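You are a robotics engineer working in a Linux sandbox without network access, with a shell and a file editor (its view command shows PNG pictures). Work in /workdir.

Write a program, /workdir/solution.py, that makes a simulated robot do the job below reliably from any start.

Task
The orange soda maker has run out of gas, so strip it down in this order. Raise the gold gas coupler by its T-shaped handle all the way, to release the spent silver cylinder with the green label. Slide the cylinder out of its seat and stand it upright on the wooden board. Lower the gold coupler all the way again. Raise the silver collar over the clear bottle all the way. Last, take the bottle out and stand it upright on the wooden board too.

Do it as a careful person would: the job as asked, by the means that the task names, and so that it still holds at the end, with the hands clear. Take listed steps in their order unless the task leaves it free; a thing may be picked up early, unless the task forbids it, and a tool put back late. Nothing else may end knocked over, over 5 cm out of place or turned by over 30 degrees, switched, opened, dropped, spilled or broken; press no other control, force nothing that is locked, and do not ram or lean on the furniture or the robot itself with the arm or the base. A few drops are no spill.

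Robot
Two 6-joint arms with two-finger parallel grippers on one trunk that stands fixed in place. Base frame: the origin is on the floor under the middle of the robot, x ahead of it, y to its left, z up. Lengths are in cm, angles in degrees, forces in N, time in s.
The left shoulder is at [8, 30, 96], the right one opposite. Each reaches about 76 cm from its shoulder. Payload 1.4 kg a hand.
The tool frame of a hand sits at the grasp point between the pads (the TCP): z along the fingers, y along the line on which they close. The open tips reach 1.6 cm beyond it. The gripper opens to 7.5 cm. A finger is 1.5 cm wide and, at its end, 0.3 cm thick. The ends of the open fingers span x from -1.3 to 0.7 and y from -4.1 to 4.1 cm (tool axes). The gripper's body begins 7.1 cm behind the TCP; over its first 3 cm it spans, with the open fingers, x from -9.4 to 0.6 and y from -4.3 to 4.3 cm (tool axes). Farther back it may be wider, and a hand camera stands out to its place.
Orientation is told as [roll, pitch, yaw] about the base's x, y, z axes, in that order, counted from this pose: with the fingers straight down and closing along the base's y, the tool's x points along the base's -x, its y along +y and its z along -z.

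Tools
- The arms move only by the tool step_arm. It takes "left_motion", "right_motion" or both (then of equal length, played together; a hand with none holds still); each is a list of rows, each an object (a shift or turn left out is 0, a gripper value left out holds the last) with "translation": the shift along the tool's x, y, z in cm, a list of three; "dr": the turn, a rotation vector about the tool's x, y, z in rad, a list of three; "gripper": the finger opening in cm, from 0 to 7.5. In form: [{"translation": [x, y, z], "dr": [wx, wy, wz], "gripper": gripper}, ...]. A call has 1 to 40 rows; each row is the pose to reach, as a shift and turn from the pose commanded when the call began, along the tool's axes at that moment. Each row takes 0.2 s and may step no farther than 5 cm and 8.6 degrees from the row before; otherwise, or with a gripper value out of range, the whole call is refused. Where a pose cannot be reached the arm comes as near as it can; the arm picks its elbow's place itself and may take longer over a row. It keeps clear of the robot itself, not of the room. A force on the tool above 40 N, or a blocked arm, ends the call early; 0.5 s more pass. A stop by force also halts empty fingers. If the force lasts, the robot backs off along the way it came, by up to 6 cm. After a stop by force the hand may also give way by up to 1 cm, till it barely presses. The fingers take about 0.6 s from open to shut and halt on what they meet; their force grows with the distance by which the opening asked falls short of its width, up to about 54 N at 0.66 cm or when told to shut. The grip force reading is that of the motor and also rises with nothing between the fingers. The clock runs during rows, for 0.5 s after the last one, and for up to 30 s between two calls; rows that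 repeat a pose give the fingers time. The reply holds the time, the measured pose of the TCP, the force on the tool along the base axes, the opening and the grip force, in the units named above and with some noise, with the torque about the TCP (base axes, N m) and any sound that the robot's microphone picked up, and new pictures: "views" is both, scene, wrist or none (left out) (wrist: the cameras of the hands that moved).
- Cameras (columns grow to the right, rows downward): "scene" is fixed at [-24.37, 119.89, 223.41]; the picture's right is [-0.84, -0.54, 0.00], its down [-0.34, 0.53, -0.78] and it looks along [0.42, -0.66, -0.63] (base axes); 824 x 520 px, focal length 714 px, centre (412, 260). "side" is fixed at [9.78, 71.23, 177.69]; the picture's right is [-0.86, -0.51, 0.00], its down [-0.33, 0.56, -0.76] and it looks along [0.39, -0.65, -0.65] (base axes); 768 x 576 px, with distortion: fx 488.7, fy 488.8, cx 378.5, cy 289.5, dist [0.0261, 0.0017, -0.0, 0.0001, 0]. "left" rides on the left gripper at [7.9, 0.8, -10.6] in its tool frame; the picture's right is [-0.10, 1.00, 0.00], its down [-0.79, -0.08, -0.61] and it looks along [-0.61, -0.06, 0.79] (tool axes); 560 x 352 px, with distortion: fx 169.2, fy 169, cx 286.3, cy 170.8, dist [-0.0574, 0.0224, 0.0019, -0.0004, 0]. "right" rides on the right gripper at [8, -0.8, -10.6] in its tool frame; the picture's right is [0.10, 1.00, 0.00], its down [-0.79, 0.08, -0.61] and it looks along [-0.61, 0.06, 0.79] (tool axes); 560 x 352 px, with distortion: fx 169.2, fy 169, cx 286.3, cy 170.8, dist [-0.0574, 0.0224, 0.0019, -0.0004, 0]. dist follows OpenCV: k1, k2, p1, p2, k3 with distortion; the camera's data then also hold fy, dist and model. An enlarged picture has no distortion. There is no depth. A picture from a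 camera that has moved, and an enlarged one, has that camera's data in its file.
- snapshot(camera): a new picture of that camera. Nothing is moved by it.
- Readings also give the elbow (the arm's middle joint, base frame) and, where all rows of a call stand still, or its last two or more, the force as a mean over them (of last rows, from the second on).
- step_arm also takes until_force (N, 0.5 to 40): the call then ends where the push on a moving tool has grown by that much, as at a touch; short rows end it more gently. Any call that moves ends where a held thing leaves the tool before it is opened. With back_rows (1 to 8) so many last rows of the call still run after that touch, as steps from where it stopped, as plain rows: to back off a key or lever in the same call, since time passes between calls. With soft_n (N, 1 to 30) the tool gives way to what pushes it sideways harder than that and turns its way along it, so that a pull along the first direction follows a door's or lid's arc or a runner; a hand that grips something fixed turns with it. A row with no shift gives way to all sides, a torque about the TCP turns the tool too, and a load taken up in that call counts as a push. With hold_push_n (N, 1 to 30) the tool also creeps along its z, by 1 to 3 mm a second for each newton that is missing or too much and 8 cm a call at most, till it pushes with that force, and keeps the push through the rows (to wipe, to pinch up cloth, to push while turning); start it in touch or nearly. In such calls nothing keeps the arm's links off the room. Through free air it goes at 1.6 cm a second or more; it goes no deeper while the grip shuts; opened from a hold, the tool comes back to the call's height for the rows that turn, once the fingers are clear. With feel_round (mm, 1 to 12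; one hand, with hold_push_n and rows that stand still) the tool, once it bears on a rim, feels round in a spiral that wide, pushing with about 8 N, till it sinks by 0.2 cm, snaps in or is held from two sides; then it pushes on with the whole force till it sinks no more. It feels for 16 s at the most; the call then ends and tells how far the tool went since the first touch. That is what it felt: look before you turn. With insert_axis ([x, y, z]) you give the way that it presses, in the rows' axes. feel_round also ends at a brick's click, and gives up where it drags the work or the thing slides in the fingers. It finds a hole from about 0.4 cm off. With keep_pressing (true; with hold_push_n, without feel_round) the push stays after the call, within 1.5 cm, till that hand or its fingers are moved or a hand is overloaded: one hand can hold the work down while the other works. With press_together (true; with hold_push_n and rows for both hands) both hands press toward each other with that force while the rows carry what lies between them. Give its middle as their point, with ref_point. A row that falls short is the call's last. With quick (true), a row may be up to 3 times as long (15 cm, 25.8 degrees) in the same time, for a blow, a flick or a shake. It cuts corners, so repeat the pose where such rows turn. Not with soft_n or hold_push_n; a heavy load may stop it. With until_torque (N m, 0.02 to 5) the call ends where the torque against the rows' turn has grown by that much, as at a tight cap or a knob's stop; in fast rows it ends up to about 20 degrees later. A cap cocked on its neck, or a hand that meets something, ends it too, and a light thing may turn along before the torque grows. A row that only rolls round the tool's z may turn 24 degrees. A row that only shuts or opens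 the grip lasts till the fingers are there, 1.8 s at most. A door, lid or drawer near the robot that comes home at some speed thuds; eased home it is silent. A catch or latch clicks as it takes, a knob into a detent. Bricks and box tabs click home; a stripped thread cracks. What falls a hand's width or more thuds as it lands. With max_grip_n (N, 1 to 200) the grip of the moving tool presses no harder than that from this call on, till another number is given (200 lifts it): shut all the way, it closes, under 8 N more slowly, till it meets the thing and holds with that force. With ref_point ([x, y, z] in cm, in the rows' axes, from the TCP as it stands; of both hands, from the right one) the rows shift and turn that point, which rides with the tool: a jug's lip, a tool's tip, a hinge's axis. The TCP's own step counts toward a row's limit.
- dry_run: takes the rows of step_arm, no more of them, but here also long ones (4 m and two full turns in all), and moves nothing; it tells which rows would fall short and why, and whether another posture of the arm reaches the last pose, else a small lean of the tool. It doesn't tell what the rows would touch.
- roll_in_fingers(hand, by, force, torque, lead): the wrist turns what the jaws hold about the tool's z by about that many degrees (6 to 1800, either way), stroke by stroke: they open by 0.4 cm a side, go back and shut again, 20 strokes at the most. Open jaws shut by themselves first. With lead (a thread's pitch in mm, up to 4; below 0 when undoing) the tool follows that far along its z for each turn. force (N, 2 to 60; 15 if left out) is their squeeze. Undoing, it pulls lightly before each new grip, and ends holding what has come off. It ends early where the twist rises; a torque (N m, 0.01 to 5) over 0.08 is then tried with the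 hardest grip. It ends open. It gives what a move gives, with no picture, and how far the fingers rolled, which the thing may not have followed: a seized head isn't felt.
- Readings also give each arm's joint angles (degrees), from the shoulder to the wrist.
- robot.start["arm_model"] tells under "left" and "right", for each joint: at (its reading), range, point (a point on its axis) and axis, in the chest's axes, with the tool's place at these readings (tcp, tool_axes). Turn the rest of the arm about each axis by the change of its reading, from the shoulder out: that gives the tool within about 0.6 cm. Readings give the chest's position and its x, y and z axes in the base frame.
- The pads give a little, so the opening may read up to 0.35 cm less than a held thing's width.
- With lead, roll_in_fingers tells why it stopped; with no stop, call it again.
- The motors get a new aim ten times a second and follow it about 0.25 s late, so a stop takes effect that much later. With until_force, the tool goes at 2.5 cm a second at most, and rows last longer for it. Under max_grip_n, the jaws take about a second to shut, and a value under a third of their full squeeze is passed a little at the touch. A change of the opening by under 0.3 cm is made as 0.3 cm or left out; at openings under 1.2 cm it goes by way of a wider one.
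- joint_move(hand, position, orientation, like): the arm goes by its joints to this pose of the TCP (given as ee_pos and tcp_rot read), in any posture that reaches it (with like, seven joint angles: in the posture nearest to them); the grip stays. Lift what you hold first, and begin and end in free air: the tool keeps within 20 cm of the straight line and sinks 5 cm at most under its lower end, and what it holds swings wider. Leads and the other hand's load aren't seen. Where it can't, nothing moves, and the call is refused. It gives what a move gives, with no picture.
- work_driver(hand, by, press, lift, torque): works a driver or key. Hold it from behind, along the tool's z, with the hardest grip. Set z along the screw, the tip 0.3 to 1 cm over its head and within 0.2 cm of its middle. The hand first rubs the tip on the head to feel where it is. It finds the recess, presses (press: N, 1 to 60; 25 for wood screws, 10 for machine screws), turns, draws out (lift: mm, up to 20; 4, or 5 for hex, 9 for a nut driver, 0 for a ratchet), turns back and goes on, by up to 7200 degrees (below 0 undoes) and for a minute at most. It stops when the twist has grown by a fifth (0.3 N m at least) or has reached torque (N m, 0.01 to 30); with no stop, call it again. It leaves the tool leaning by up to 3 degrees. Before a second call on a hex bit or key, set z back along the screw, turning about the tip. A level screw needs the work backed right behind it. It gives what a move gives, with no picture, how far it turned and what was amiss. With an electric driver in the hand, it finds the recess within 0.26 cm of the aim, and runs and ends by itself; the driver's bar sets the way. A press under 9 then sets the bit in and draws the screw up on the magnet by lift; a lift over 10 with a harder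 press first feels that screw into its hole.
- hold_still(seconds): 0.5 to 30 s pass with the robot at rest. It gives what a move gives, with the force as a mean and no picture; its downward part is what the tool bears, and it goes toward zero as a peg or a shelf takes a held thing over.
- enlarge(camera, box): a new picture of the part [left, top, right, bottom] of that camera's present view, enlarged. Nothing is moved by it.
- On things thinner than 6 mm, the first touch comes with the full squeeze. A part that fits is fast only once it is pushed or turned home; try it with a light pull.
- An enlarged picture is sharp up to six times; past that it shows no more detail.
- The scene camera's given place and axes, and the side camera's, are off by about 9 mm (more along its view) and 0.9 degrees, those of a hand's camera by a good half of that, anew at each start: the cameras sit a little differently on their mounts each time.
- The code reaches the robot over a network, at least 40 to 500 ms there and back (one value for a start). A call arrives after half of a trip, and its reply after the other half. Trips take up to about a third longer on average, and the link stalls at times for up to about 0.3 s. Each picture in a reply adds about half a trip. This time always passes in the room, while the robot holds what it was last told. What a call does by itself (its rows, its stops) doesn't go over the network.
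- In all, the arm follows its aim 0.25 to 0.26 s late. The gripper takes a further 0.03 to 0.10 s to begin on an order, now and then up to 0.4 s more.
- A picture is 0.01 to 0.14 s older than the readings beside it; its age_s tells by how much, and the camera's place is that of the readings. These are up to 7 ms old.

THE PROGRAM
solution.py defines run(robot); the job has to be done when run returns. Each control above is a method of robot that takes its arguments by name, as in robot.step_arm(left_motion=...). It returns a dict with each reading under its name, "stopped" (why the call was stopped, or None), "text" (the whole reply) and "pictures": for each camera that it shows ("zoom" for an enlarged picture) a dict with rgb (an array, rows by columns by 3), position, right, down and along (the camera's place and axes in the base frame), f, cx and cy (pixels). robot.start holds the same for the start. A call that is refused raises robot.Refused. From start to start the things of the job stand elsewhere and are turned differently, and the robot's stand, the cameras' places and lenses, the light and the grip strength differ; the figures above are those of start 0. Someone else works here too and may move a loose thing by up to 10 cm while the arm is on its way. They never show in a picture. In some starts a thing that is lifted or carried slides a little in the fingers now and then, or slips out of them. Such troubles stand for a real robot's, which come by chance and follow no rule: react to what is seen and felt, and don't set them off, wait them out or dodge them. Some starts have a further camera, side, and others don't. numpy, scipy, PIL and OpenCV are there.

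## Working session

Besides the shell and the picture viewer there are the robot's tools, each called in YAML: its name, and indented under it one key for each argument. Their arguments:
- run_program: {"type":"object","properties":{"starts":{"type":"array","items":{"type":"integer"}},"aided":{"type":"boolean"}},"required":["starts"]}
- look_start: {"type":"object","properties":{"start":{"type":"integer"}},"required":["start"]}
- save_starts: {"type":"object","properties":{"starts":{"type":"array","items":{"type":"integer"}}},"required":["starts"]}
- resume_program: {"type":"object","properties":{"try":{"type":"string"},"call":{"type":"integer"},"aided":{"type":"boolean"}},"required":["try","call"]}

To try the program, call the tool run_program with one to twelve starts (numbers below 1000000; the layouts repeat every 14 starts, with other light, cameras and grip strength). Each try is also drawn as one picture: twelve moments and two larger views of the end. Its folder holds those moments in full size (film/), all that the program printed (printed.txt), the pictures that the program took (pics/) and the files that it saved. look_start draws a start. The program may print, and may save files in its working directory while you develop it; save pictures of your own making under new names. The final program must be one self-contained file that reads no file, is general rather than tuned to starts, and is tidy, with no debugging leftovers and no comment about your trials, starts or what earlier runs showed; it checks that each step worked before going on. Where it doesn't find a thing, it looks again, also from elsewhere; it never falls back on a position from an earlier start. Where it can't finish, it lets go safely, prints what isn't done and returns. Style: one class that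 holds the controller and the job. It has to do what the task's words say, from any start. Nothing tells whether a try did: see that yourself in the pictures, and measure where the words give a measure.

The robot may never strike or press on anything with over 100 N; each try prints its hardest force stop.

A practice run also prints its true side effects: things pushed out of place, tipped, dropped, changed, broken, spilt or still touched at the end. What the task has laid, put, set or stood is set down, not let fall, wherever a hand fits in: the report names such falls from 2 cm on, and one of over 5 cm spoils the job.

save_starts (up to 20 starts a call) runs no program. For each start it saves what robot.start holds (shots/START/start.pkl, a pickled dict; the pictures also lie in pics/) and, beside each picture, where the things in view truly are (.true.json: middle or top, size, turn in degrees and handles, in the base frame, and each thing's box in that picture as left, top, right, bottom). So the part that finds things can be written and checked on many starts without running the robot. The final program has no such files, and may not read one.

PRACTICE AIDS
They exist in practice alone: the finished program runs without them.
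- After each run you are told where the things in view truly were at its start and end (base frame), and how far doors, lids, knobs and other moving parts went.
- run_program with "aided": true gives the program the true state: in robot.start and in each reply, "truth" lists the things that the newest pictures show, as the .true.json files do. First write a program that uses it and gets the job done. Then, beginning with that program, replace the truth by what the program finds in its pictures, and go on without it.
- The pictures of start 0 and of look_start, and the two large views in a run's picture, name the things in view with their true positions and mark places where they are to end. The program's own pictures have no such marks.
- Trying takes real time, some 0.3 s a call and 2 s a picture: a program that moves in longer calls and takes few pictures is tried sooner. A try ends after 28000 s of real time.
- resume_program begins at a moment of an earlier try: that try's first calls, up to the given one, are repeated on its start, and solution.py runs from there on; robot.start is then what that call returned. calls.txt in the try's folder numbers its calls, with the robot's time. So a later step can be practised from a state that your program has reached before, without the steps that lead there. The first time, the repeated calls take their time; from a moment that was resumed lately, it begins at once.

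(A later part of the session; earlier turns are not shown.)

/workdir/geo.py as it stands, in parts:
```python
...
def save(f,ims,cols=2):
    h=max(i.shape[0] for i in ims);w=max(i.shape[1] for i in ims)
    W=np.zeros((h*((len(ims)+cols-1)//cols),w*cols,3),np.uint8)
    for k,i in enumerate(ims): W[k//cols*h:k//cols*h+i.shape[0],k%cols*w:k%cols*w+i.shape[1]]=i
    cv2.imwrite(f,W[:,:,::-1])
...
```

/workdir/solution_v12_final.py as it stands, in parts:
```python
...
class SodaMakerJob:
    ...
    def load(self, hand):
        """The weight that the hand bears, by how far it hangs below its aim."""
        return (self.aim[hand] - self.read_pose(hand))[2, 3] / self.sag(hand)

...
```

```bash
cd /workdir; cat solution.py | sed -n 900,1290p
```

```text
        machine = frame(machine[:3, 3], turn(Z, np.degrees(rotvec(machine[:3, :3])[2])))
        for name, foot in self.standing.items():
            if not self.seated(name):
                self.standing[name] = apply(np.linalg.inv(machine) @ self.machine, foot)
        self.machine = machine

    def search_machine(self, view):
        """The machine's pose in the base frame, or None if the view does not show it."""
        twists = shifts(1.0) + turns(3, np.zeros(3), [Z]) + turns(0.5, np.zeros(3), (X, Y))
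        found, least = None, FIRM_FIT
        for guess in guess_machine(view):
            motion, share = self.fit_machine(dict(view, pose=np.linalg.inv(guess) @ view["pose"]), twists)
            if share > least:
                found, least = guess @ motion, share
            if least > SURE:
                break
        return found

    def search_by_hand(self):
        """Take the machine to stand where the sights of both hands' cameras cross on something orange."""
        score = 1.0
        for hand in self.SIDE:
            self.unpark(hand)
            score *= orangeness(self.hand_view(hand, self.read_pose(hand)), WORKTOP_SPOTS[:, None] + BODY_POINTS)
        self.park(*self.SIDE)
        if score.max() < 0.02:
            raise Setback("the soda maker is not to be seen")
        self.move_frame(frame(WORKTOP_SPOTS[score.argmax()]))

    def fixed_view(self, camera):
        """A fixed camera's enlarged view of the machine and the board."""
        whole = make_view(self.robot.start["pictures"][camera])
        corners = project(dict(whole, pose=self.sight[camera] @ whole["pose"]), WORK_AREA)
        bounds = np.clip([corners.min(axis=0), corners.max(axis=0)], 0, whole["clear"].shape[::-1])
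        view = make_view(self.robot.enlarge(camera=camera, box=bounds.astype(int).ravel().tolist())["pictures"]["zoom"])
        return dict(view, pose=self.sight[camera] @ view["pose"])

    def follow_machine(self, camera):
        """A fixed camera's view, set right by the machine in it; None once it has lost the machine."""
        if camera not in self.sight:
            return None
        view = self.fixed_view(camera)
        motion, share = self.fit_machine(view, shifts(1.0, (X, Y)) + turns(3, np.zeros(3), [Z]))
        if share < FIRM_FIT:
            del self.sight[camera]
            return None
        self.sight[camera] = np.linalg.inv(motion) @ self.sight[camera]
        return dict(view, pose=np.linalg.inv(motion) @ view["pose"])

    def find_machine(self, camera):
        """Like follow_machine, but after a search of the whole worktop."""
        pose = self.search_machine(make_view(self.robot.snapshot(camera=camera)["pictures"][camera]))
        if pose is not None:
            self.sight[camera] = np.linalg.inv(pose)
        return self.follow_machine(camera)

    def lookouts(self):
        """Sets of views of the worktop: the fixed cameras' first, then the hands' from elsewhere."""
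        views = {camera: self.follow_machine(camera) or self.find_machine(camera)
                 for camera in ("side", "scene") if camera in self.robot.start["pictures"]}
        seeing = [camera for camera in views if views[camera]]
        if seeing:
            self.move_frame(np.linalg.inv(self.sight[seeing[0]]))
        elif self.machine is None:
            self.search_by_hand()
        yield [views[camera] for camera in seeing]
        for hand in self.SIDE:
            with suppress(Setback):
                self.unpark(hand)
                self.set_fingers(hand, OPEN)
                yield [self.locate(hand, 2.0)]
            with suppress(Setback):
                yield [self.overview(hand)]
            self.park(hand)

    def find_board(self, views, centre, radius, least):
        """Take the board's pose from the view that shows it best around a place, if any shows it well enough."""
        pose, quality = max((search_board(view, self.scene(), centre, radius) for view in views),
                            key=lambda result: result[1], default=(None, 0.0))
        if quality > least:
            self.board = pose
        return quality > least

    def survey(self):
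        """See where the machine, the board and the things that have been handled now stand."""
        self.unseen |= {name for name in self.standing if not self.seated(name)}
        board_seen = False
        for attempt, views in enumerate(self.lookouts()):
            board_seen = board_seen or self.find_board(views, self.shoulder("left"), REACH, GOOD_FIT)
            if not board_seen:
                continue
            for name in sorted(self.unseen):
                foot, quality = search_standing(views, name, self.standing[name], self.ground, self.scene(name))
                if quality > (SURE if attempt else LIKELY):
                    self.standing[name] = foot
                    self.unseen.remove(name)
            if not self.unseen:
                break
        self.park(*self.SIDE)
        if not board_seen:
            raise Setback("the board is not to be seen")
        if self.unseen:
            raise Setback(f"the {min(self.unseen)} is not to be seen standing")
        if self.seated("cylinder"):
            self.standing["cylinder"] = SEAT["cylinder"]

    # ------------------------------------------------------------ the sliders

    def grasp(self, hand, name, grip, way):
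        """Go in along a way, stopping to look, and shut the fingers with a grip told from the thing."""
        self.set_fingers(hand, OPENING[name][0])
        for (distance, dip), doubt in zip(STOPS[name], (1.0, 0.4)):
            stop = frame(self.position(name) - distance * way) @ grip @ frame(rotation=turn(Y, dip))
            self.reach(hand, stop, within=(0.7, 0.9))
            self.look_at(hand, name, doubt)
        goal = frame(self.position(name)) @ grip
        self.way_out[hand] = (OPENING[name][1], grip[:3, :3].T @ way * -11)
        self.reach(hand, frame(-4.2 * way) @ goal, within=(0.3, 0.6), pace=2.0)
        self.reach(hand, goal, slack=1.1, pace=1.0)
        self.set_fingers(hand, SHUT.get(name, 0), SQUEEZE.get(name, 200))
        if not self.grips(hand, name):
            raise Setback(f"the fingers missed the {name}")

    def hold_column(self, hand):
        """Grasp the machine's column: straight on, unless the arm would have to stretch for that."""
        grip = self.easiest(hand, [frame(COLUMN_HOLD, hand_axes(-self.SIDE[hand] * yaw)) for yaw in range(0, 21, 5)])
        self.overview(hand)
        self.grasp(hand, "column", grip, grip[:3, 2] - 0.15 * Z)
        self.on_column[hand] = self.from_above(hand)

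    def slid(self, hand):
        """How far the machine's middle has slid since the hand took hold of its column."""
        return (self.from_above(hand) @ np.linalg.inv(self.on_column[hand]))[:3, 3]

    def return_machine(self, hand):
        """Slide the machine back to where it stood, making up for what its friction holds back."""
        self.hold_column(hand)
        aim, miss = self.pose(hand), -self.drift
        for _ in range(4):
            aim = frame(miss) @ aim
            self.hop(hand, (self.pose(hand), EASING, 4), (aim, EASING, 10), (aim, -1.0, 4))
            miss = -self.drift - self.slid(hand)
            if np.linalg.norm(miss) < 1.0:
                break
        self.relax(hand)
        self.let_go(hand)

    def stroke(self, pull, force, bases, helper):
        """Swell a pull up to a force and ease it again, and tell whether the stroke ran to its end.

        The helper holds against the pull, as far as its soft arm can.
        """
        shares = np.array([0.25, 0.5, 0.75, 1, 1, 1, 1, 0.75, 0.5, 0.25, 0])
        forces, routes = 3 + shares * (force - 3), {}
        for hand, base in bases.items():
            if hand == helper:
                routes[hand] = [self.strained(hand, base, -size * pull - 2 * Z)
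                                for size in np.minimum(forces, MOST_STRAIN / self.sag(hand) - 2)]
            else:
                routes[hand] = [self.strained(hand, frame(1.5 * share * pull[2] * Z) @ base, size * pull)
                                for share, size in zip(shares, forces)]
        try:
            self.steer(routes, pace=4.5, spin=8.0)
        except Setback:
            return False
        return True

    def drive(self, hand, name, height, helper):
        """Drive the gripped slider to its stop by ever firmer strokes, and tell whether it was felt.

        The pull slants through the column's foot, so that it does not tip the machine. The stop
        counts as felt after one whole stroke that gains nothing, or after three that were cut short.
        """
        sense, lever = (1 if height > 0 else -1), self.pose(hand)[:3, 3] - [-2.5, -2.5, 0]
        pull = sense * self.machine[:3, :3] @ (lever / lever[2])
        start = {each: self.read_pose(each) for each in (hand, helper) if each}
        left_to_go = abs(height - self.raised[name])
        force, gone, gain, stalls = self.effort[name], 0.0, 0.0, 0
        for _ in range(24):
            whole = self.stroke(pull, force, {**start, hand: frame(sense * gone * Z) @ start[hand]}, helper)
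            last_gain, gain = gain, sense * (self.read_pose(hand) - start[hand])[2, 3] - gone
            if gone > left_to_go - 0.6 and gain < max(0.15, last_gain / 2):
                stalls += 3 if whole else 1
            gone += gain
            if stalls >= 3 or not self.grips(hand, name):
                break
            if gain > 0.5 and not stalls:
                self.effort[name] = force
            if gain < 1.0:
                force = min(force + 3, MOST_FORCE)
        self.raised[name] += sense * gone
        self.relax(*start)
        self.steer({hand: [frame(0.4 * sense * Z) @ self.aim[hand]]})  # the opened fingers must not brush it back
        return stalls > 0

    def move_slider(self, name, height):
        """Raise or lower a slider all the way by its handle, and see that it got there."""
        hand, grips, way = self.HANDLE[name]
        helper = next(other for other in self.SIDE if other != hand) if height > 0 else None
        if helper:
            self.hold_column(helper)
        self.overview(hand)
        self.grasp(hand, name, self.easiest(hand, grips, rise=TRAVEL[name] + 4), way)
        leeway = 0.55 if height - self.raised[name] > 1 else 0.9  # a long lift can feign its end by a tilt
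        at_stop = self.drive(hand, name, height, helper)
        self.let_go(hand)
        if helper:
            self.let_go(helper)
            self.park(helper)
        if not at_stop or (height - self.find_slider(self.overview(hand), name)) * (1 if helper else -1) > leeway:
            raise Setback(f"the {name} stopped short")
        self.raised[name] = height

    # ------------------------------------------------------------ the loose things

    def pick(self, hand, name, yaw, dip=0.0):
        """Grasp a standing thing."""
        self.unseen.add(name)
        self.grasp(hand, name, frame(GRASP_HEIGHT[name] * Z, hand_axes(yaw, dip)), heading(yaw, 0.12))
        pose, foot = self.pose(hand), self.standing.pop(name)
        self.held[hand] = (name, np.linalg.inv(pose) @ frame(np.r_[pose[:2, 3], foot[2]]))
        self.find_held(hand)

    def holding(self, hand, foot, yaw):
        """The hand's pose, pointing along a yaw, that has the held thing upright with its foot at a place."""
        seat = self.held[hand][1]
        own_yaw = np.degrees(np.arctan2(seat[2, 1], seat[2, 0]))
        return frame(foot, turn(Z, yaw - own_yaw)) @ np.linalg.inv(seat)

    def foot(self, hand):
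        return (self.pose(hand) @ self.held[hand][1])[:3, 3]

    def weigh(self, hand, pose):
        """Learn the held thing's weight from a move up and a move down, so that friction cancels."""
        name, misses = self.held[hand][0], []
        for rise in (1.0, -1.0):
            goal = frame(rise * Z) @ pose
            self.hop(hand, (goal, self.weight[name], 3))
            misses.append((goal - self.pose(hand))[2, 3])
        self.weight[name] += np.mean(misses) / self.sag(hand)

    def carry(self, hand, way, place, final_yaw):
        """Take the held thing's weight, lead its foot along a way and set it down gently on a place."""
        foot, yaw, weight = self.foot(hand), self.yaw(hand), self.weight[self.held[hand][0]]
        stages = [(self.holding(hand, foot, yaw), weight - 2, 5)] if self.load(hand) < weight - 4 else []
        way = np.array([foot, *way, place + 2 * Z])
        lengths = np.linalg.norm(np.diff(way, axis=0), axis=1)
        for point, length, share in zip(way[1:], lengths, np.cumsum(lengths) / lengths.sum()):
            count = 3 + int(length * min(0.5, (23 - 3 * len(lengths)) / lengths.sum()))
            stages.append((self.holding(hand, point, yaw + share * (final_yaw - yaw)), weight, count))
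        final = self.holding(hand, place, final_yaw)
        self.hop(hand, *stages, (frame(-Z) @ final, weight, 6), (final, -1.0, 6))

    def release(self, hand):
        """Right the thing that has been set down, and let go of it."""
        self.find_held(hand)
        self.hop(hand, (self.holding(hand, self.foot(hand), self.yaw(hand)), -1.0, 3))
        self.relax(hand)
        self.standing[self.held[hand][0]] = self.ground(self.foot(hand))
        self.let_go(hand)

    def carry_to_board(self, hand, way, slant):
        """Carry the held thing onto the board, and let go once the board is seen to be under it."""
        name = self.held[hand][0]
        for _ in range(3):
            place = self.place_for(name)
            self.carry(hand, way, place, self.facing(hand, place) + slant)
            views = [self.fixed_view(camera) for camera in self.sight]
            self.find_board(views, self.board[:3, 3], MOST_SHIFT, CLOSE_FIT)
            if self.on_board(name, self.foot(hand)):
                break
            way = [np.r_[self.foot(hand)[:2], BOARD_SIZE[2] + 2]]
        self.release(hand)

    def unseat_cylinder(self, hand):
        """Lean the cylinder until its valve clears the coupler, and draw it up out of its cup."""
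        yaw = self.facing(hand, SEAT["cylinder"]) + 43
        self.overview(hand)
        self.pick(hand, "cylinder", yaw)
        foot, weight = self.foot(hand), self.weight["cylinder"]
        leaning = motion_of(turns(7, foot, [X])[0]) @ self.holding(hand, foot, yaw)
        self.reach(hand, leaning, pace=0.6, spin=2.0)
        outside = self.holding(hand, OUTSIDE, self.facing(hand, OUTSIDE) + 45)
        self.hop(hand, (leaning, weight - 2, 5), (frame([0, -1.3, 7.0]) @ leaning, weight, 9),
                 (frame([-3, -7, 7.0]) @ leaning, weight, 6), (frame(2 * Z) @ outside, weight, 5),
                 (outside, weight, 3))
        self.weigh(hand, outside)
        self.find_held(hand)

    def stand_cylinder(self):
        """Bring the cylinder one stage on: by the right hand to the wayside, by the left to the board."""
        foot = self.standing["cylinder"]
        if foot[1] > WAYSIDE[1] - 5:
            self.pick("left", "cylinder", self.facing("left", foot) - 30)
            x, y, _ = self.foot("left")
            x = max(x, WAYSIDE[0] + 0.4)  # away from the worktop's edge
            self.carry_to_board("left", [[x, y, 4.5], [x, max(y, 20), 4.5]], -42)
            return
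        if self.seated("cylinder"):
            self.unseat_cylinder("right")
        else:
            self.pick("right", "cylinder", self.facing("right", foot) + 35)
        foot = self.foot("right")
        self.carry("right", [[*foot[:2], 2.5], [WAYSIDE[0], foot[1] + 2, 2.0]], WAYSIDE, 65)
        self.release("right")

    def stand_bottle(self):
        """Draw the bottle out from under the collar, barely lifted, and carry it onto the board."""
        hand, foot = "left", self.standing["bottle"]
        yaw = -10 if foot[1] < PLATE_SIZE[1] / 2 else self.facing(hand, foot)
        self.overview(hand)
        self.pick(hand, "bottle", yaw, dip=-12)
        foot, weight = self.foot(hand), USUAL_WEIGHT["bottle"]
        x, y = min(foot[0], BOTTLE_OUT[0]), max(foot[1], BOTTLE_OUT[1])
        out = self.holding(hand, [x, y, BOTTLE_OUT[2]], yaw)
        self.hop(hand, (self.holding(hand, foot + 0.4 * Z, yaw), weight, 3),
                 (self.holding(hand, [x, y, foot[2] + 0.8], yaw), weight, 6), (out, weight, 2))
        self.weigh(hand, out)
        self.carry_to_board(hand, [[x, max(y, 16.0), BOTTLE_OUT[2] + 0.4]], 0)

    # ------------------------------------------------------------ the job

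    def put_down(self, hand):
        """After a setback, stand the held thing on the nearest steady place, unless it has slipped out."""
        name, foot = self.held[hand][0], self.foot(hand)
        if self.grips(hand, name, leeway=0.5):
            lane = [[WAYSIDE[0], y, 0.0] for y in range(-20, 8)] if name == "cylinder" else []
            places = np.vstack([SEAT[name], *lane, self.board_places()])
            place = places[np.linalg.norm((places - foot)[:, :2], axis=1).argmin()]
            with suppress(Setback):
                if np.linalg.norm((place - foot)[:2]) > 1.5:
                    self.carry(hand, [np.r_[foot[:2], max(foot[2], place[2] + 1.5)]], place, self.yaw(hand))
                self.hop(hand, (self.holding(hand, place, self.yaw(hand)), -1.0, 8))
        self.standing[name] = self.ground(self.pose(hand)[:3, 3])

    def clear_hands(self):
        """Let go of whatever the hands hold, and move them out of the way."""
        for hand in list(self.way_out):
            if hand in self.held:
                self.put_down(hand)
            self.relax(hand)
            self.let_go(hand)
        self.park(*self.SIDE)

    def open_steps(self):
        """The steps that are still to be done, in their order."""
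        placed_well = {name: name in self.standing and name not in self.unseen and not self.seated(name)
                       and self.on_board(name, self.standing[name]) for name in SEAT}
        if placed_well["cylinder"] and self.seated("bottle"):
            placed_well["cylinder"] = np.linalg.norm(self.standing["cylinder"] - self.place_for("cylinder")) < 7
        steps = [("raise the gas coupler", partial(self.move_slider, "coupler", TRAVEL["coupler"]),
                  self.seated("cylinder") and self.raised["coupler"] != TRAVEL["coupler"]),
                 ("stand the cylinder on the board", self.stand_cylinder, not placed_well["cylinder"]),
                 ("lower the gas coupler", partial(self.move_slider, "coupler", 0.0),
                  self.seated("cylinder") or self.raised["coupler"] != 0),
                 ("raise the collar", partial(self.move_slider, "collar", TRAVEL["collar"]),
                  self.raised["collar"] != TRAVEL["collar"]),
                 ("stand the bottle on the board", self.stand_bottle, not placed_well["bottle"]),
                 ("slide the soda maker back to its place", partial(self.return_machine, "right"),
                  np.linalg.norm(self.drift) > MOST_DRIFT)]
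        return [(words, action) for words, action, needed in steps if needed]

    def run(self):
        self.steer({hand: [frame([30, 30 * side, 100], hand_axes(0, 90)), self.park_pose(hand)]
                    for hand, side in self.SIDE.items()})
        self.parked = set(self.SIDE)
        for _ in range(self.MOST_ROUNDS):
            try:
                self.clear_hands()
                self.survey()
                steps = self.open_steps()
                if not steps:
                    print("The soda maker is stripped down.")
                    return
                steps[0][1]()
            except (Setback, self.robot.Refused) as setback:
                print("Setback:", setback)
        with suppress(Setback, self.robot.Refused):
            self.clear_hands()
        print("Not done:", "; ".join(words for words, _ in self.open_steps()))


def run(robot):
    SodaMakerJob(robot).run()
```

```bash
cd /workdir; ls runs/074_start2035/pics | tr '\n' ' '; ls runs/074_start2035/film; cat mk.sh; cat final.sh; cat src/dev.py; cat mkb.sh; cat lg.sh
```

```text
000_left.json 000_left.png 000_right.json 000_right.png 000_scene.json 000_scene.png 000_side.json 000_side.png 002_side.json 002_side.png 003_zoom.json 003_zoom.png 005_scene.json 005_scene.png 006_zoom.json 006_zoom.png 010_left.json 010_left.png 013_left.json 013_left.png 016_left.json 016_left.png 025_right.json 025_right.png 029_right.json 029_right.png 031_right.json 031_right.png 059_right.json 059_right.png 063_zoom.json 063_zoom.png 064_zoom.json 064_zoom.png 068_right.json 068_right.png 070_right.json 070_right.png 074_right.json 074_right.png 081_right.json 081_right.png 090_right.json 090_right.png 093_right.json 093_right.png 100_zoom.json 100_zoom.png 101_zoom.json 101_zoom.png 106_left.json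 106_left.png 108_left.json 108_left.png 113_left.json 113_left.png 117_zoom.json 117_zoom.png 118_zoom.json 118_zoom.png 119_left.json 119_left.png 126_zoom.json 126_zoom.png 127_zoom.json 127_zoom.png 130_right.json 130_right.png 134_right.json 134_right.png 136_right.json 136_right.png 152_right.json 152_right.png 155_zoom.json 155_zoom.png 156_zoom.json 156_zoom.png 159_right.json 159_right.png 162_right.json 162_right.png 165_right.json 165_right.png 178_zoom.json 178_zoom.png 179_zoom.json 179_zoom.png 184_right.json 184_right.png 187_right.json 187_right.png 189_right.json 189_right.png 197_left.json 197_left.png 200_left.json 200_left.png 203_left.json 203_left.png 235_left.json 235_left.png 239_zoom.json 239_zoom.png 240_zoom.json 240_zoom.png 243_left.json 243_left.png 246_left.json 246_left.png 248_left.json 248_left.png 253_left.json 253_left.png 258_zoom.json 258_zoom.png 259_zoom.json 259_zoom.png 260_left.json 260_left.png 267_zoom.json 267_zoom.png 268_zoom.json 268_zoom.png 00_0s.png
01_19s.png
02_43s.png
03_62s.png
04_90s.png
05_114s.png
06_159s.png
07_199s.png
08_252s.png
09_295s.png
10_365s.png
11_435s.png
cat src/1_head.py src/2_ctl.py src/dev.py > solution.py; python3 -m py_compile solution.py
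cat src/1_head.py src/2_ctl.py src/3_run.py > solution.py; python3 -m py_compile solution.py


# ======================= development only
import pickle, time, traceback
np.set_printoptions(precision=2, suppress=True, linewidth=190)
_LOG = open('log.txt', 'w')
def log(*a, **k):
    print(*a, file=_LOG, flush=True, **k)
def ypr(R): return Rotation.from_matrix(R @ turn(Y, 90).T).as_euler('ZYX', degrees=True).round(1)
def draw(view, solids, name):
    im = np.clip(np.exp(view['log']) - 15, 0, 255); im = (255 * (im / 255) ** .7).astype(np.uint8)
    im = cv2.resize(im, None, fx=2, fy=2, interpolation=cv2.INTER_CUBIC)
    P = outline(view, solids)[0]
    if len(P):
        for u, v in (project(view, P) * 2 + .5): cv2.circle(im, (int(u * 16), int(v * 16)), 12, (0, 255, 255), -1, cv2.LINE_AA, 4)
    cv2.imwrite(name, im[:, :, ::-1], [cv2.IMWRITE_JPEG_QUALITY, 85])
_best_fit, _make_view, _search_standing, _search_board = best_fit, make_view, search_standing, search_board
JOB = []
HIDE_SIDE = False
BLIND = False
def make_view(pic): return dict(_make_view(pic), pic=pic)
def dump(kind, view, **k):
    s = JOB[0]; s.fits += 1; name = '%s%03d_%02d' % (kind, s.n, s.fits)
    pickle.dump(dict(pic=view['pic'], pose=view['pose'], clear=view['clear'] > 0, T=dict(s.T), **k), open(name + '.pkl', 'wb'))
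    return name
def best_fit(view, solids, twists, blockers=()):
    t = time.process_time(); motion, share = _best_fit(view, solids, twists, blockers)
    eye = view['pose'][:3, 3] + 13 * view['pose'][:3, 2] if view['pose'][2, 3] < 50 else np.zeros(3)
    name = dump('fit', view, solids=solids, twists=twists, blockers=blockers, motion=motion, share=share)
    log('   %s share %.2f moved' % (name, share), (apply(motion, eye) - eye).round(1), np.degrees(rotvec(motion[:3, :3])).round(1), '%.1fs' % (time.process_time() - t))
    draw(view, placed(solids, motion), name + '.jpg')
    return motion, share
def search_standing(views, n, near, ground, blockers):
    t = time.process_time(); foot, q = _search_standing(views, n, near, ground, blockers); s = JOB[0]
    for view in views: name = dump('thing', view, name=n, near=near, board=s.board, blockers=blockers, foot=foot, q=q, true=s.true_foot(n))
    log('   %s %s at' % (name, n), foot.round(1), 'q%.2f' % q, 'true', s.true_foot(n), '%.1fs' % (time.process_time() - t))
    return foot, q
def search_board(view, blockers, centre, radius):
    t = time.process_time(); b, q = _search_board(view, blockers, centre, radius); s = JOB[0]; T = s.T.get('wooden board')
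    name = dump('board', view, blockers=blockers, board=b, q=q)
    log('   %s' % name, b[:2, 3].round(1), round(np.degrees(np.arctan2(b[1, 0], b[0, 0])) % 180), 'q%.2f' % q, 'true', s.rel(T['centre'])[:2].round(1) if T else '', round((T['yaw'] - s.T['soda maker']['yaw']) % 180) if T else '', '%.1fs' % (time.process_time() - t))
    return b, q
class Spy:
    def __init__(s, robot):
        s.r = robot; s.n = 0; s.T = {}; s.note(robot.start); s.start = dict(robot.start)
        if HIDE_SIDE: s.start['pictures'] = {k: v for k, v in robot.start['pictures'].items() if k != 'side'}
    def note(s, r):
        t = r.get('truth')
        if t: s.T.update({x['name']: x for x in (t if isinstance(t, list) else t['things'])})
    def __getattr__(s, k):
        f = getattr(s.r, k)
        if k in ('start', 'Refused'): return f
        def g(**a):
            r = f(**a); s.n += 1; s.note(r)
            if BLIND and k in ('snapshot', 'enlarge'):
                for p in r['pictures'].values(): p['rgb'] = p['rgb'] * 0 + 90
            return r
        return g
class Dev(SodaMakerJob):
    fits = 0
    n = property(lambda s: s.robot.n); T = property(lambda s: s.robot.T)
    def __init__(s, robot):
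        JOB.append(s); log('cameras', list(Spy(robot).start['pictures']), np.round(robot.start['pictures']['scene']['position'])); super().__init__(Spy(robot))
    def rel(s, p):
        m = s.T['soda maker']; return turn(Z, 180 - m['yaw']) @ (np.array(p) - m['centre'] + 18.5 * Z)
    def true_foot(s, n):
        k, h = {'cylinder': ('gas cylinder', 13.6), 'bottle': ('soda bottle', 11.25)}[n]
        return (s.rel(s.T[k]['centre']) - h * Z).round(1) if k in s.T and 'soda maker' in s.T else None
    def tru(s):
        T = s.T
        if 'soda maker' not in T: return ''
        return '| m%st%s y%s cp %s col %s cyl%st%s bot%st%s' % (np.array(T['soda maker']['centre'])[:2].round(1), T['soda maker']['tilt'], round(T['soda maker']['yaw'] % 360 - 180), T.get('gas coupler', {}).get('now'), T.get('soda maker collar', {}).get('now'), s.true_foot('cylinder'), T.get('gas cylinder', {}).get('tilt'), s.true_foot('bottle'), T.get('soda bottle', {}).get('tilt'))
    def step(s, rows, **o):
        r = super().step(rows, **o)
        extra = [l[:250] for l in r['text'].split('\n') if not l.startswith(('time', 'left_', 'right_', 'chest', 'stopped', 'stops so', 'truth')) and 'joints allow' not in l and l.strip()]
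        for hand in rows:
            P = s.pose(hand) if s.machine is not None else s.read_pose(hand); last = rows[hand][-1]
            lag = difference(s.read_pose(hand), s.aim[hand] @ frame(last.get('translation', [0, 0, 0]), Rotation.from_rotvec(last.get('dr', [0, 0, 0])).as_matrix()))
            log('%d %.0fs %s n%d' % (s.n, r['time'], hand[0], len(rows[hand])), P[:3, 3].round(1), ypr(P[:3, :3]).round().astype(int), 'lag', lag[:3].round(1), 'F%s w%.2f' % (np.array(r[hand + '_ft_force']).round().astype(int), r[hand + '_grip_width']), ('!! %s %s' % (r['stopped'] or '', extra or '')) if r['stopped'] or extra else '', s.tru())
        return r
def _trace(name):
    f = getattr(SodaMakerJob, name)
    def g(s, *a, **k):
        if name not in ('hop', 'find_held', 'look_at', 'weigh'): log('>>', name, *[x.round(1) if isinstance(x, np.ndarray) else round(x, 1) if isinstance(x, float) else x for x in a if isinstance(x, (str, float, int)) or (isinstance(x, np.ndarray) and x.ndim == 1 and name == 'carry')], '@%d' % s.n)
        if name in ('drive', 'return_machine'): pickle.dump(dict({k: v for k, v in s.__dict__.items() if k not in ('robot', 'reading')}, reading={k: v for k, v in s.reading.items() if k != 'pictures'}, start={k: v for k, v in s.robot.start.items() if k != 'pictures'}, T=s.T, args=a), open('state%03d.pkl' % s.n, 'wb'))
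        try: r = f(s, *a, **k)
        except Setback as e: log('!! setback in', name, e); raise
        if name == 'search_machine' and r is not None: log('   machine', r[:3, 3].round(1), np.degrees(rotvec(r[:3, :3])).round(1), s.tru()[:30])
        if name in ('survey', 'return_machine'): log('   home', -s.drift[:2].round(1), 'true', s.rel(s.__dict__.setdefault('m0', np.array(s.T['soda maker']['centre'])))[:2].round(1), round(180 - s.T['soda maker']['yaw'] % 360))
        if name == 'find_slider': log('   seen %.2f' % r, s.tru())
        if name == 'drive': log('   done drive', r, {k: round(v, 2) for k, v in s.raised.items()}, s.effort, s.tru())
        if name in ('release', 'pick', 'weigh', 'hop', 'put_down'): log('   done', name, {k: round(float(v), 1) for k, v in s.weight.items()} if name in ('weigh',) else '', *[s.foot(h).round(1) for h in s.held], s.tru())
        if name == 'look_at' and a[1] != 'column': log('   target', s.position(a[1]).round(1), 'err', s.error[a[0]].round(1))
        return r
    setattr(Dev, name, g)
for _n in ('grasp', 'drive', 'pick', 'release', 'weigh', 'hop', 'carry', 'put_down', 'survey', 'look_at', 'find_slider', 'find_machine', 'search_machine', 'search_by_hand', 'find_held', 'stand_cylinder', 'stand_bottle', 'move_slider', 'return_machine'): _trace(_n)
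def run(robot):
    try: Dev(robot).run()
    except Exception: log('!!', traceback.format_exc()); print('CRASH', traceback.format_exc()[-600:])
cat src/1_head.py src/2_ctl.py src/bench.py $1 > solution.py; python3 -m py_compile solution.py
# usage: lg.sh dir [grep pattern] [width]
grep -E "${2:-.}" $1/log.txt | grep -v '^  File\|^    [a-z~^]*[.^~(:]\|^    raise\|^    return\|Traceback' | sed 's/  */ /g; s/\[ /[/g; s/ \]/]/g; s/\. / /g; s/\.\]/]/g; s/np.float64//g; s/; the commanded pose is now the measured one//' | cut -c1-${3:-200}
```

```bash
cd /workdir; grep -n "enlarge\|snapshot\|joint_move" runs/074_start2035/calls.txt | tr '\n' ';'; python3 - <<'E'
from PIL import Image
import glob
d='runs/074_start2035/pics/'
names=['159_right','162_right','165_right','184_right','187_right','189_right']
ims=[Image.open(d+n+'.png') for n in names]
W,H=ims[0].size
o=Image.new('RGB',(W*3,H*2))
for i,im in enumerate(ims): o.paste(im,((i%3)*W,(i//3)*H))
o.save('v_2035.png')
E
```

```text
2:2 4.6 s snapshot;3:3 5.4 s enlarge;4:4 6.2 s snapshot;5:5 6.8 s enlarge;48:48 95.1 s enlarge;49:49 95.7 s enlarge;79:79 149.0 s enlarge;80:80 149.6 s enlarge;93:93 176.7 s enlarge;94:94 176.9 s enlarge;101:101 189.6 s enlarge;102:102 190.2 s enlarge;126:126 238.8 s enlarge;127:127 239.3 s enlarge;147:147 274.2 s enlarge;148:148 274.7 s enlarge;195:195 375.4 s joint_move;200:200 388.0 s joint_move;201:201 388.2 s enlarge;202:202 388.9 s enlarge;219:219 421.4 s enlarge;220:220 421.6 s enlarge;227:227 433.9 s enlarge;228:228 434.4 s enlarge;
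```

View /workdir/v_2035.png

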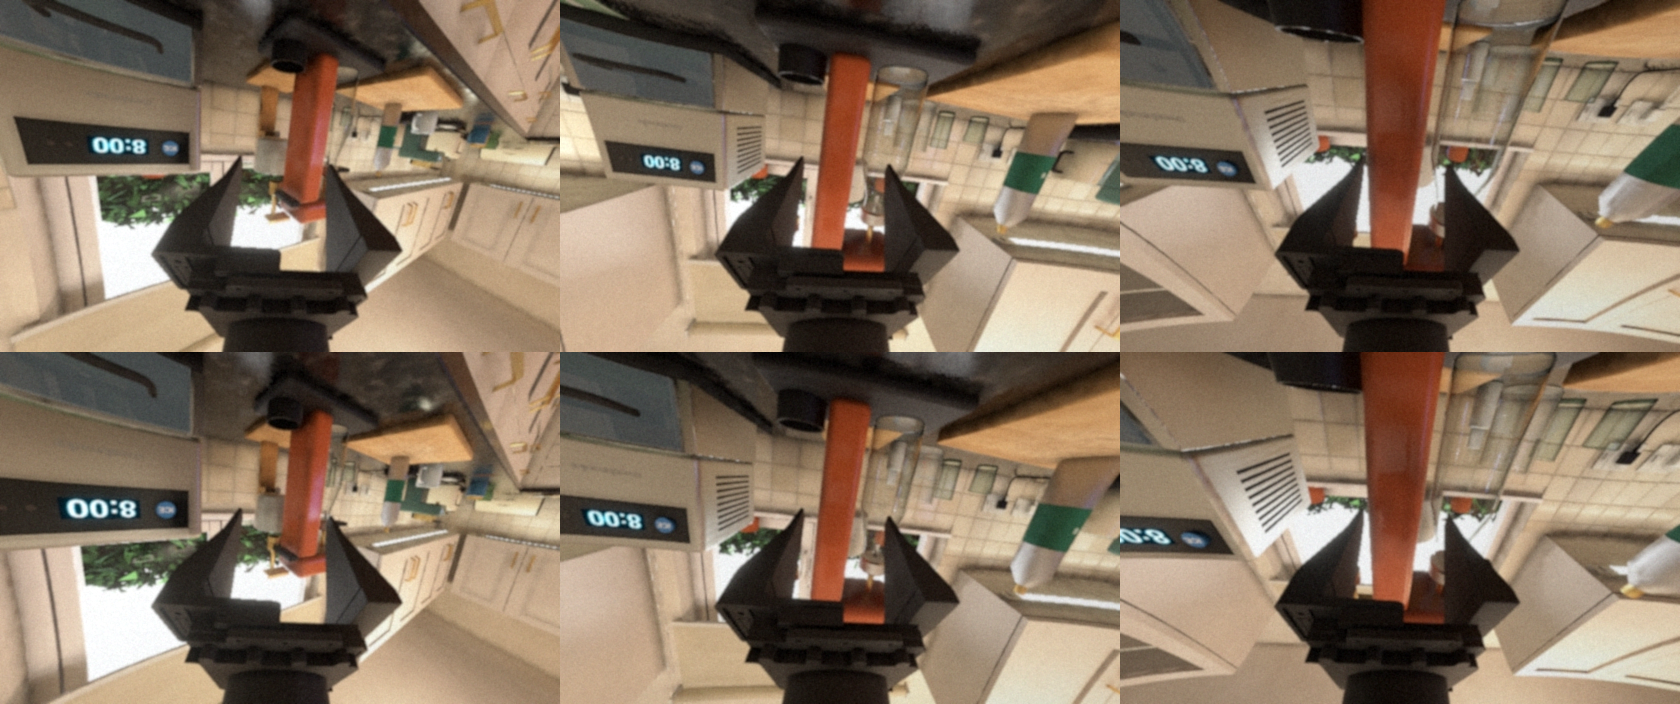

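```bash
cd /workdir; cat > solution.py <<'E'
def run(robot):
    r = robot.start
    for k in r:
        if k.startswith(('right_', 'time')): print(k, r[k])
    r = robot.snapshot(camera='right')
    r = robot.enlarge(camera='side', box=[200,100,600,500])
    t = r['truth']; t = t if isinstance(t, list) else t['things']
    for x in t:
        if 'soda' in x['name']: print({k: v for k, v in x.items() if k in ('name','centre','yaw','tilt')})
E
```

```text
(no output)
```

resume_program:
  try: "074_start2035"
  call: 137
  aided: true

```text
start 2035: the program ran to its end; ended at 257 s after 2 calls; force stops 0; side effects: soda maker is still touched; picture: runs/075_start2035/film.png
truly, at the start (base frame, cm): gas coupler middle [60.7, -12.5, 121.3], slid to -0.0 (shut 0.0, open 5.2); gas cylinder middle [63.0, -12.5, 106.2], turned 180.0 degrees; wooden board middle [63.3, 30.1, 92.1], turned 87.0 degrees; soda maker collar middle [63.0, 3.4, 116.6], slid to 4.5 (shut 0.0, open 4.5); soda bottle middle [63.0, 2.2, 103.8], turned 180.0 degrees; dish cloth middle [58.2, -48.2, 91.1], its own corners [[48.8, -38.4, 91.1], [48.3, -57.1, 91.1], [67.1, -57.7, 91.1], [67.6, -39.1, 91.1]], 100% lying open; cutlery drawer middle [70.7, 28.0, 77.1], slid to 0.0 (shut 0.0, open 41.0); candle drawer middle [70.4, -37.0, 76.9], slid to 0.0 (shut 0.0, open 41.0); ice drawer middle [73.0, -38.0, 95.5], slid to 0.0 (shut 0.0, open 14.0); ice button middle [67.5, -32.0, 113.0], slid to -0.0 (shut 0.0, open 0.2); milk jug middle [65.3, 57.1, 96.0], turned -80.0 degrees; wrapping drawer middle [70.7, 28.0, 61.2], slid to 0.0 (shut 0.0, open 41.0); soda maker middle [63.0, -4.0, 109.5], turned 180.0 degrees; ice maker middle [84.0, -38.0, 104.5], turned -90.0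 degrees
truly, at the end (base frame, cm): gas coupler middle [61.8, -13.0, 121.3], slid to -0.0 (shut 0.0, open 5.2); gas cylinder middle [67.4, 35.2, 106.8], turned -152.0 degrees; wooden board middle [63.3, 30.1, 92.1], turned 87.0 degrees; soda maker collar middle [63.5, 3.0, 116.6], slid to 4.5 (shut 0.0, open 4.5); soda bottle middle [63.5, 1.8, 103.8], turned -178.0 degrees; soda maker middle [63.8, -4.4, 109.5], turned -178.0 degrees; fizz button middle [63.6, 0.6, 128.3], slid to -0.0 (shut 0.0, open 0.2); old filter cartridge middle [83.0, -3.0, 116.9], turned -90.0 degrees; water filter middle [83.5, -3.0, 106.0], turned -90.0 degrees; ice button middle [67.5, -32.0, 113.0], slid to -0.0 (shut 0.0, open 0.2); new filter cartridge middle [89.0, 9.5, 96.7], turned -90.0 degrees; ice drawer middle [73.0, -38.0, 95.5], slid to 0.0 (shut 0.0, open 14.0); ice maker middle [84.0, -38.0, 104.5], turned -90.0 degrees; water jug middle [90.6, 16.2, 98.5], turned -70.0 degrees; candle drawer middle [70.4, -37.0, 76.9], slid to 0.0 (shut 0.0, open 41.0)
truly, parts that move: gas coupler slides from 0 (shut) to 52 (open) mm: -0 at the start, -0 to 52 on the way, -0 at the end; soda maker collar slides from 0 (shut) to 45 (open) mm: 45 at the start, 45 to 45 on the way, 45 at the end; cutlery drawer slides from 0 (shut) to 410 (open) mm: 0 at the start, 0 to 0 on the way, 0 at the end; candle drawer slides from 0 (shut) to 410 (open) mm: 0 at the start, 0 to 0 on the way, 0 at the end; ice drawer slides from 0 (shut) to 140 (open) mm: 0 at the start, 0 to 0 on the way, 0 at the end; ice button slides from 0 (shut) to 2 (open) mm: -0 at the start, -0 to -0 on the way, -0 at the end; wrapping drawer slides from 0 (shut) to 410 (open) mm: 0 at the start, 0 to 0 on the way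, 0 at the end; fizz button slides from 0 (shut) to 2 (open) mm: -0 at the start, -0 to -0 on the way, -0 at the end
time 256.1
right_ee_pos [58.83, -5.65, 104.34]
right_tcp_rot [23.7, -81.8, -24.0]
right_ft_force [-3.3, 2.5, 3.0]
right_ft_torque [-0.02, 0.03, -0.14]
right_grip_width 7.17
right_finger_force 0.0
right_joint angles [33.1, 24.3, 0.0, 98.0, -23.3, 122.9, 8.2]
right_elbow [16.8, -23.01, 120.1]
{'name': 'soda maker collar', 'centre': [63.5, 3.0, 116.6]}
{'name': 'soda bottle', 'centre': [63.5, 1.8, 103.8], 'yaw': -178.0, 'tilt': 0}
{'name': 'soda maker', 'centre': [63.8, -4.4, 109.5], 'yaw': -178.0, 'tilt': 0}
```

```bash
cd /workdir; ls runs/075_start2035/pics; python3 - <<'E'
import json,numpy as np
from scipy.spatial.transform import Rotation
d='runs/074_start2035/pics/'
for n in ['159_right','162_right','165_right','184_right','187_right','189_right']:
    j=json.load(open(d+n+'.json'))
    print(n,{k:(np.round(v,2).tolist() if isinstance(v,list) else v) for k,v in j.items() if k in('position','along','age_s')})
print(j.keys())
E
```

```text
170_right.json
170_right.png
171_zoom.json
171_zoom.png
159_right {'position': [32.87, -29.49, 108.85], 'along': [0.86, 0.49, 0.17], 'age_s': 0.029}
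162_right {'position': [36.49, -6.68, 101.77], 'along': [0.97, 0.05, 0.23], 'age_s': 0.041}
165_right {'position': [46.17, -5.42, 98.16], 'along': [0.88, 0.01, 0.48], 'age_s': 0.039}
184_right {'position': [38.09, -30.14, 109.03], 'along': [0.84, 0.52, 0.15], 'age_s': 0.032}
187_right {'position': [41.75, -7.16, 102.29], 'along': [0.97, 0.08, 0.23], 'age_s': 0.041}
189_right {'position': [51.26, -5.41, 97.36], 'along': [0.85, 0.01, 0.52], 'age_s': 0.026}
dict_keys(['position', 'right', 'down', 'along', 'f', 'cx', 'cy', 'fy', 'dist', 'model', 'age_s'])
```

```bash
cd /workdir; python3 - <<'E'
from PIL import Image
a=Image.open('runs/075_start2035/pics/170_right.png').resize((1120,704)); b=Image.open('runs/075_start2035/pics/171_zoom.png')
b=b.resize((704,704))
o=Image.new('RGB',(1824,704)); o.paste(a,(0,0)); o.paste(b,(1120,0)); o.save('v_2035.png')
E
```

```text
(no output)
```

View /workdir/v_2035.png

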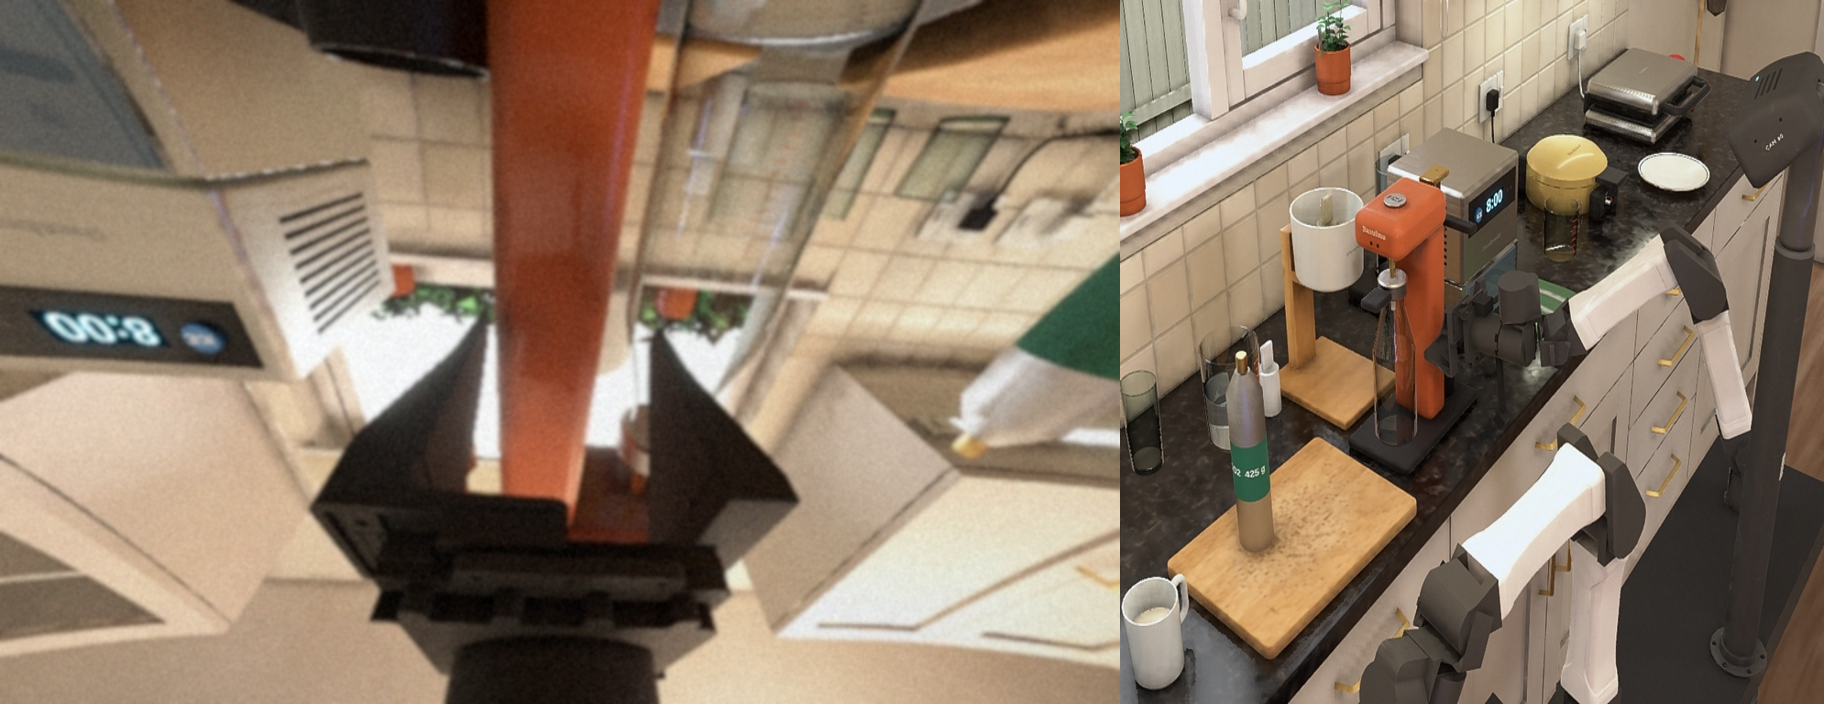

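save_starts:
  starts: [2035]

```text
shots/2035: start.pkl, pics/000_scene.true.json, pics/000_right.true.json, pics/000_left.true.json, pics/000_side.true.json
```

```bash
cd /workdir; sh final.sh; cmp solution.py solution_v12_final.py; ls *.py | tr '\n' ' '; ls runs | tail -30 | tr '\n' ' '; ls runs/*/fit*.pkl 2>/dev/null | wc -l; nproc
```

```text
base.py boardtest.py crop.py e1.py exp1.py fitfing.py fitgeo.py geo.py good_022.py job.py job_009.py kin.py mont.py off.py ov.py rep.py showboard.py solution.py solution_v10_final.py solution_v11_final.py solution_v12_final.py solution_v8_final.py solution_v9_final.py st1.py st2.py start36.py t1.py t10.py t11.py t12.py t13.py t14.py t15.py t16.py t17.py t18.py t19.py t2.py t20.py t21.py t22.py t23.py t24.py t25.py t26.py t27.py t28.py t29.py t3.py t30.py t31.py t32.py t33.py t34.py t35.py t36.py t37.py t38.py t39.py t4.py t40.py t41.py t42.py t43.py t5.py t6.py t7.py t8.py t9.py tab.py 071_start1026 071_start2010 071_start32 071_start66 072_start2010 073_start2010 073_start2021 073_start2022 073_start2023 073_start2024 073_start2025 073_start2026 073_start2027 073_start2028 073_start2029 073_start2030 073_start2031 074_start2010 074_start2032 074_start2033 074_start2034 074_start2035 074_start2036 074_start2037 074_start2038 074_start2039 074_start2040 074_start2041 074_start2042 075_start2035 6402
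2
```

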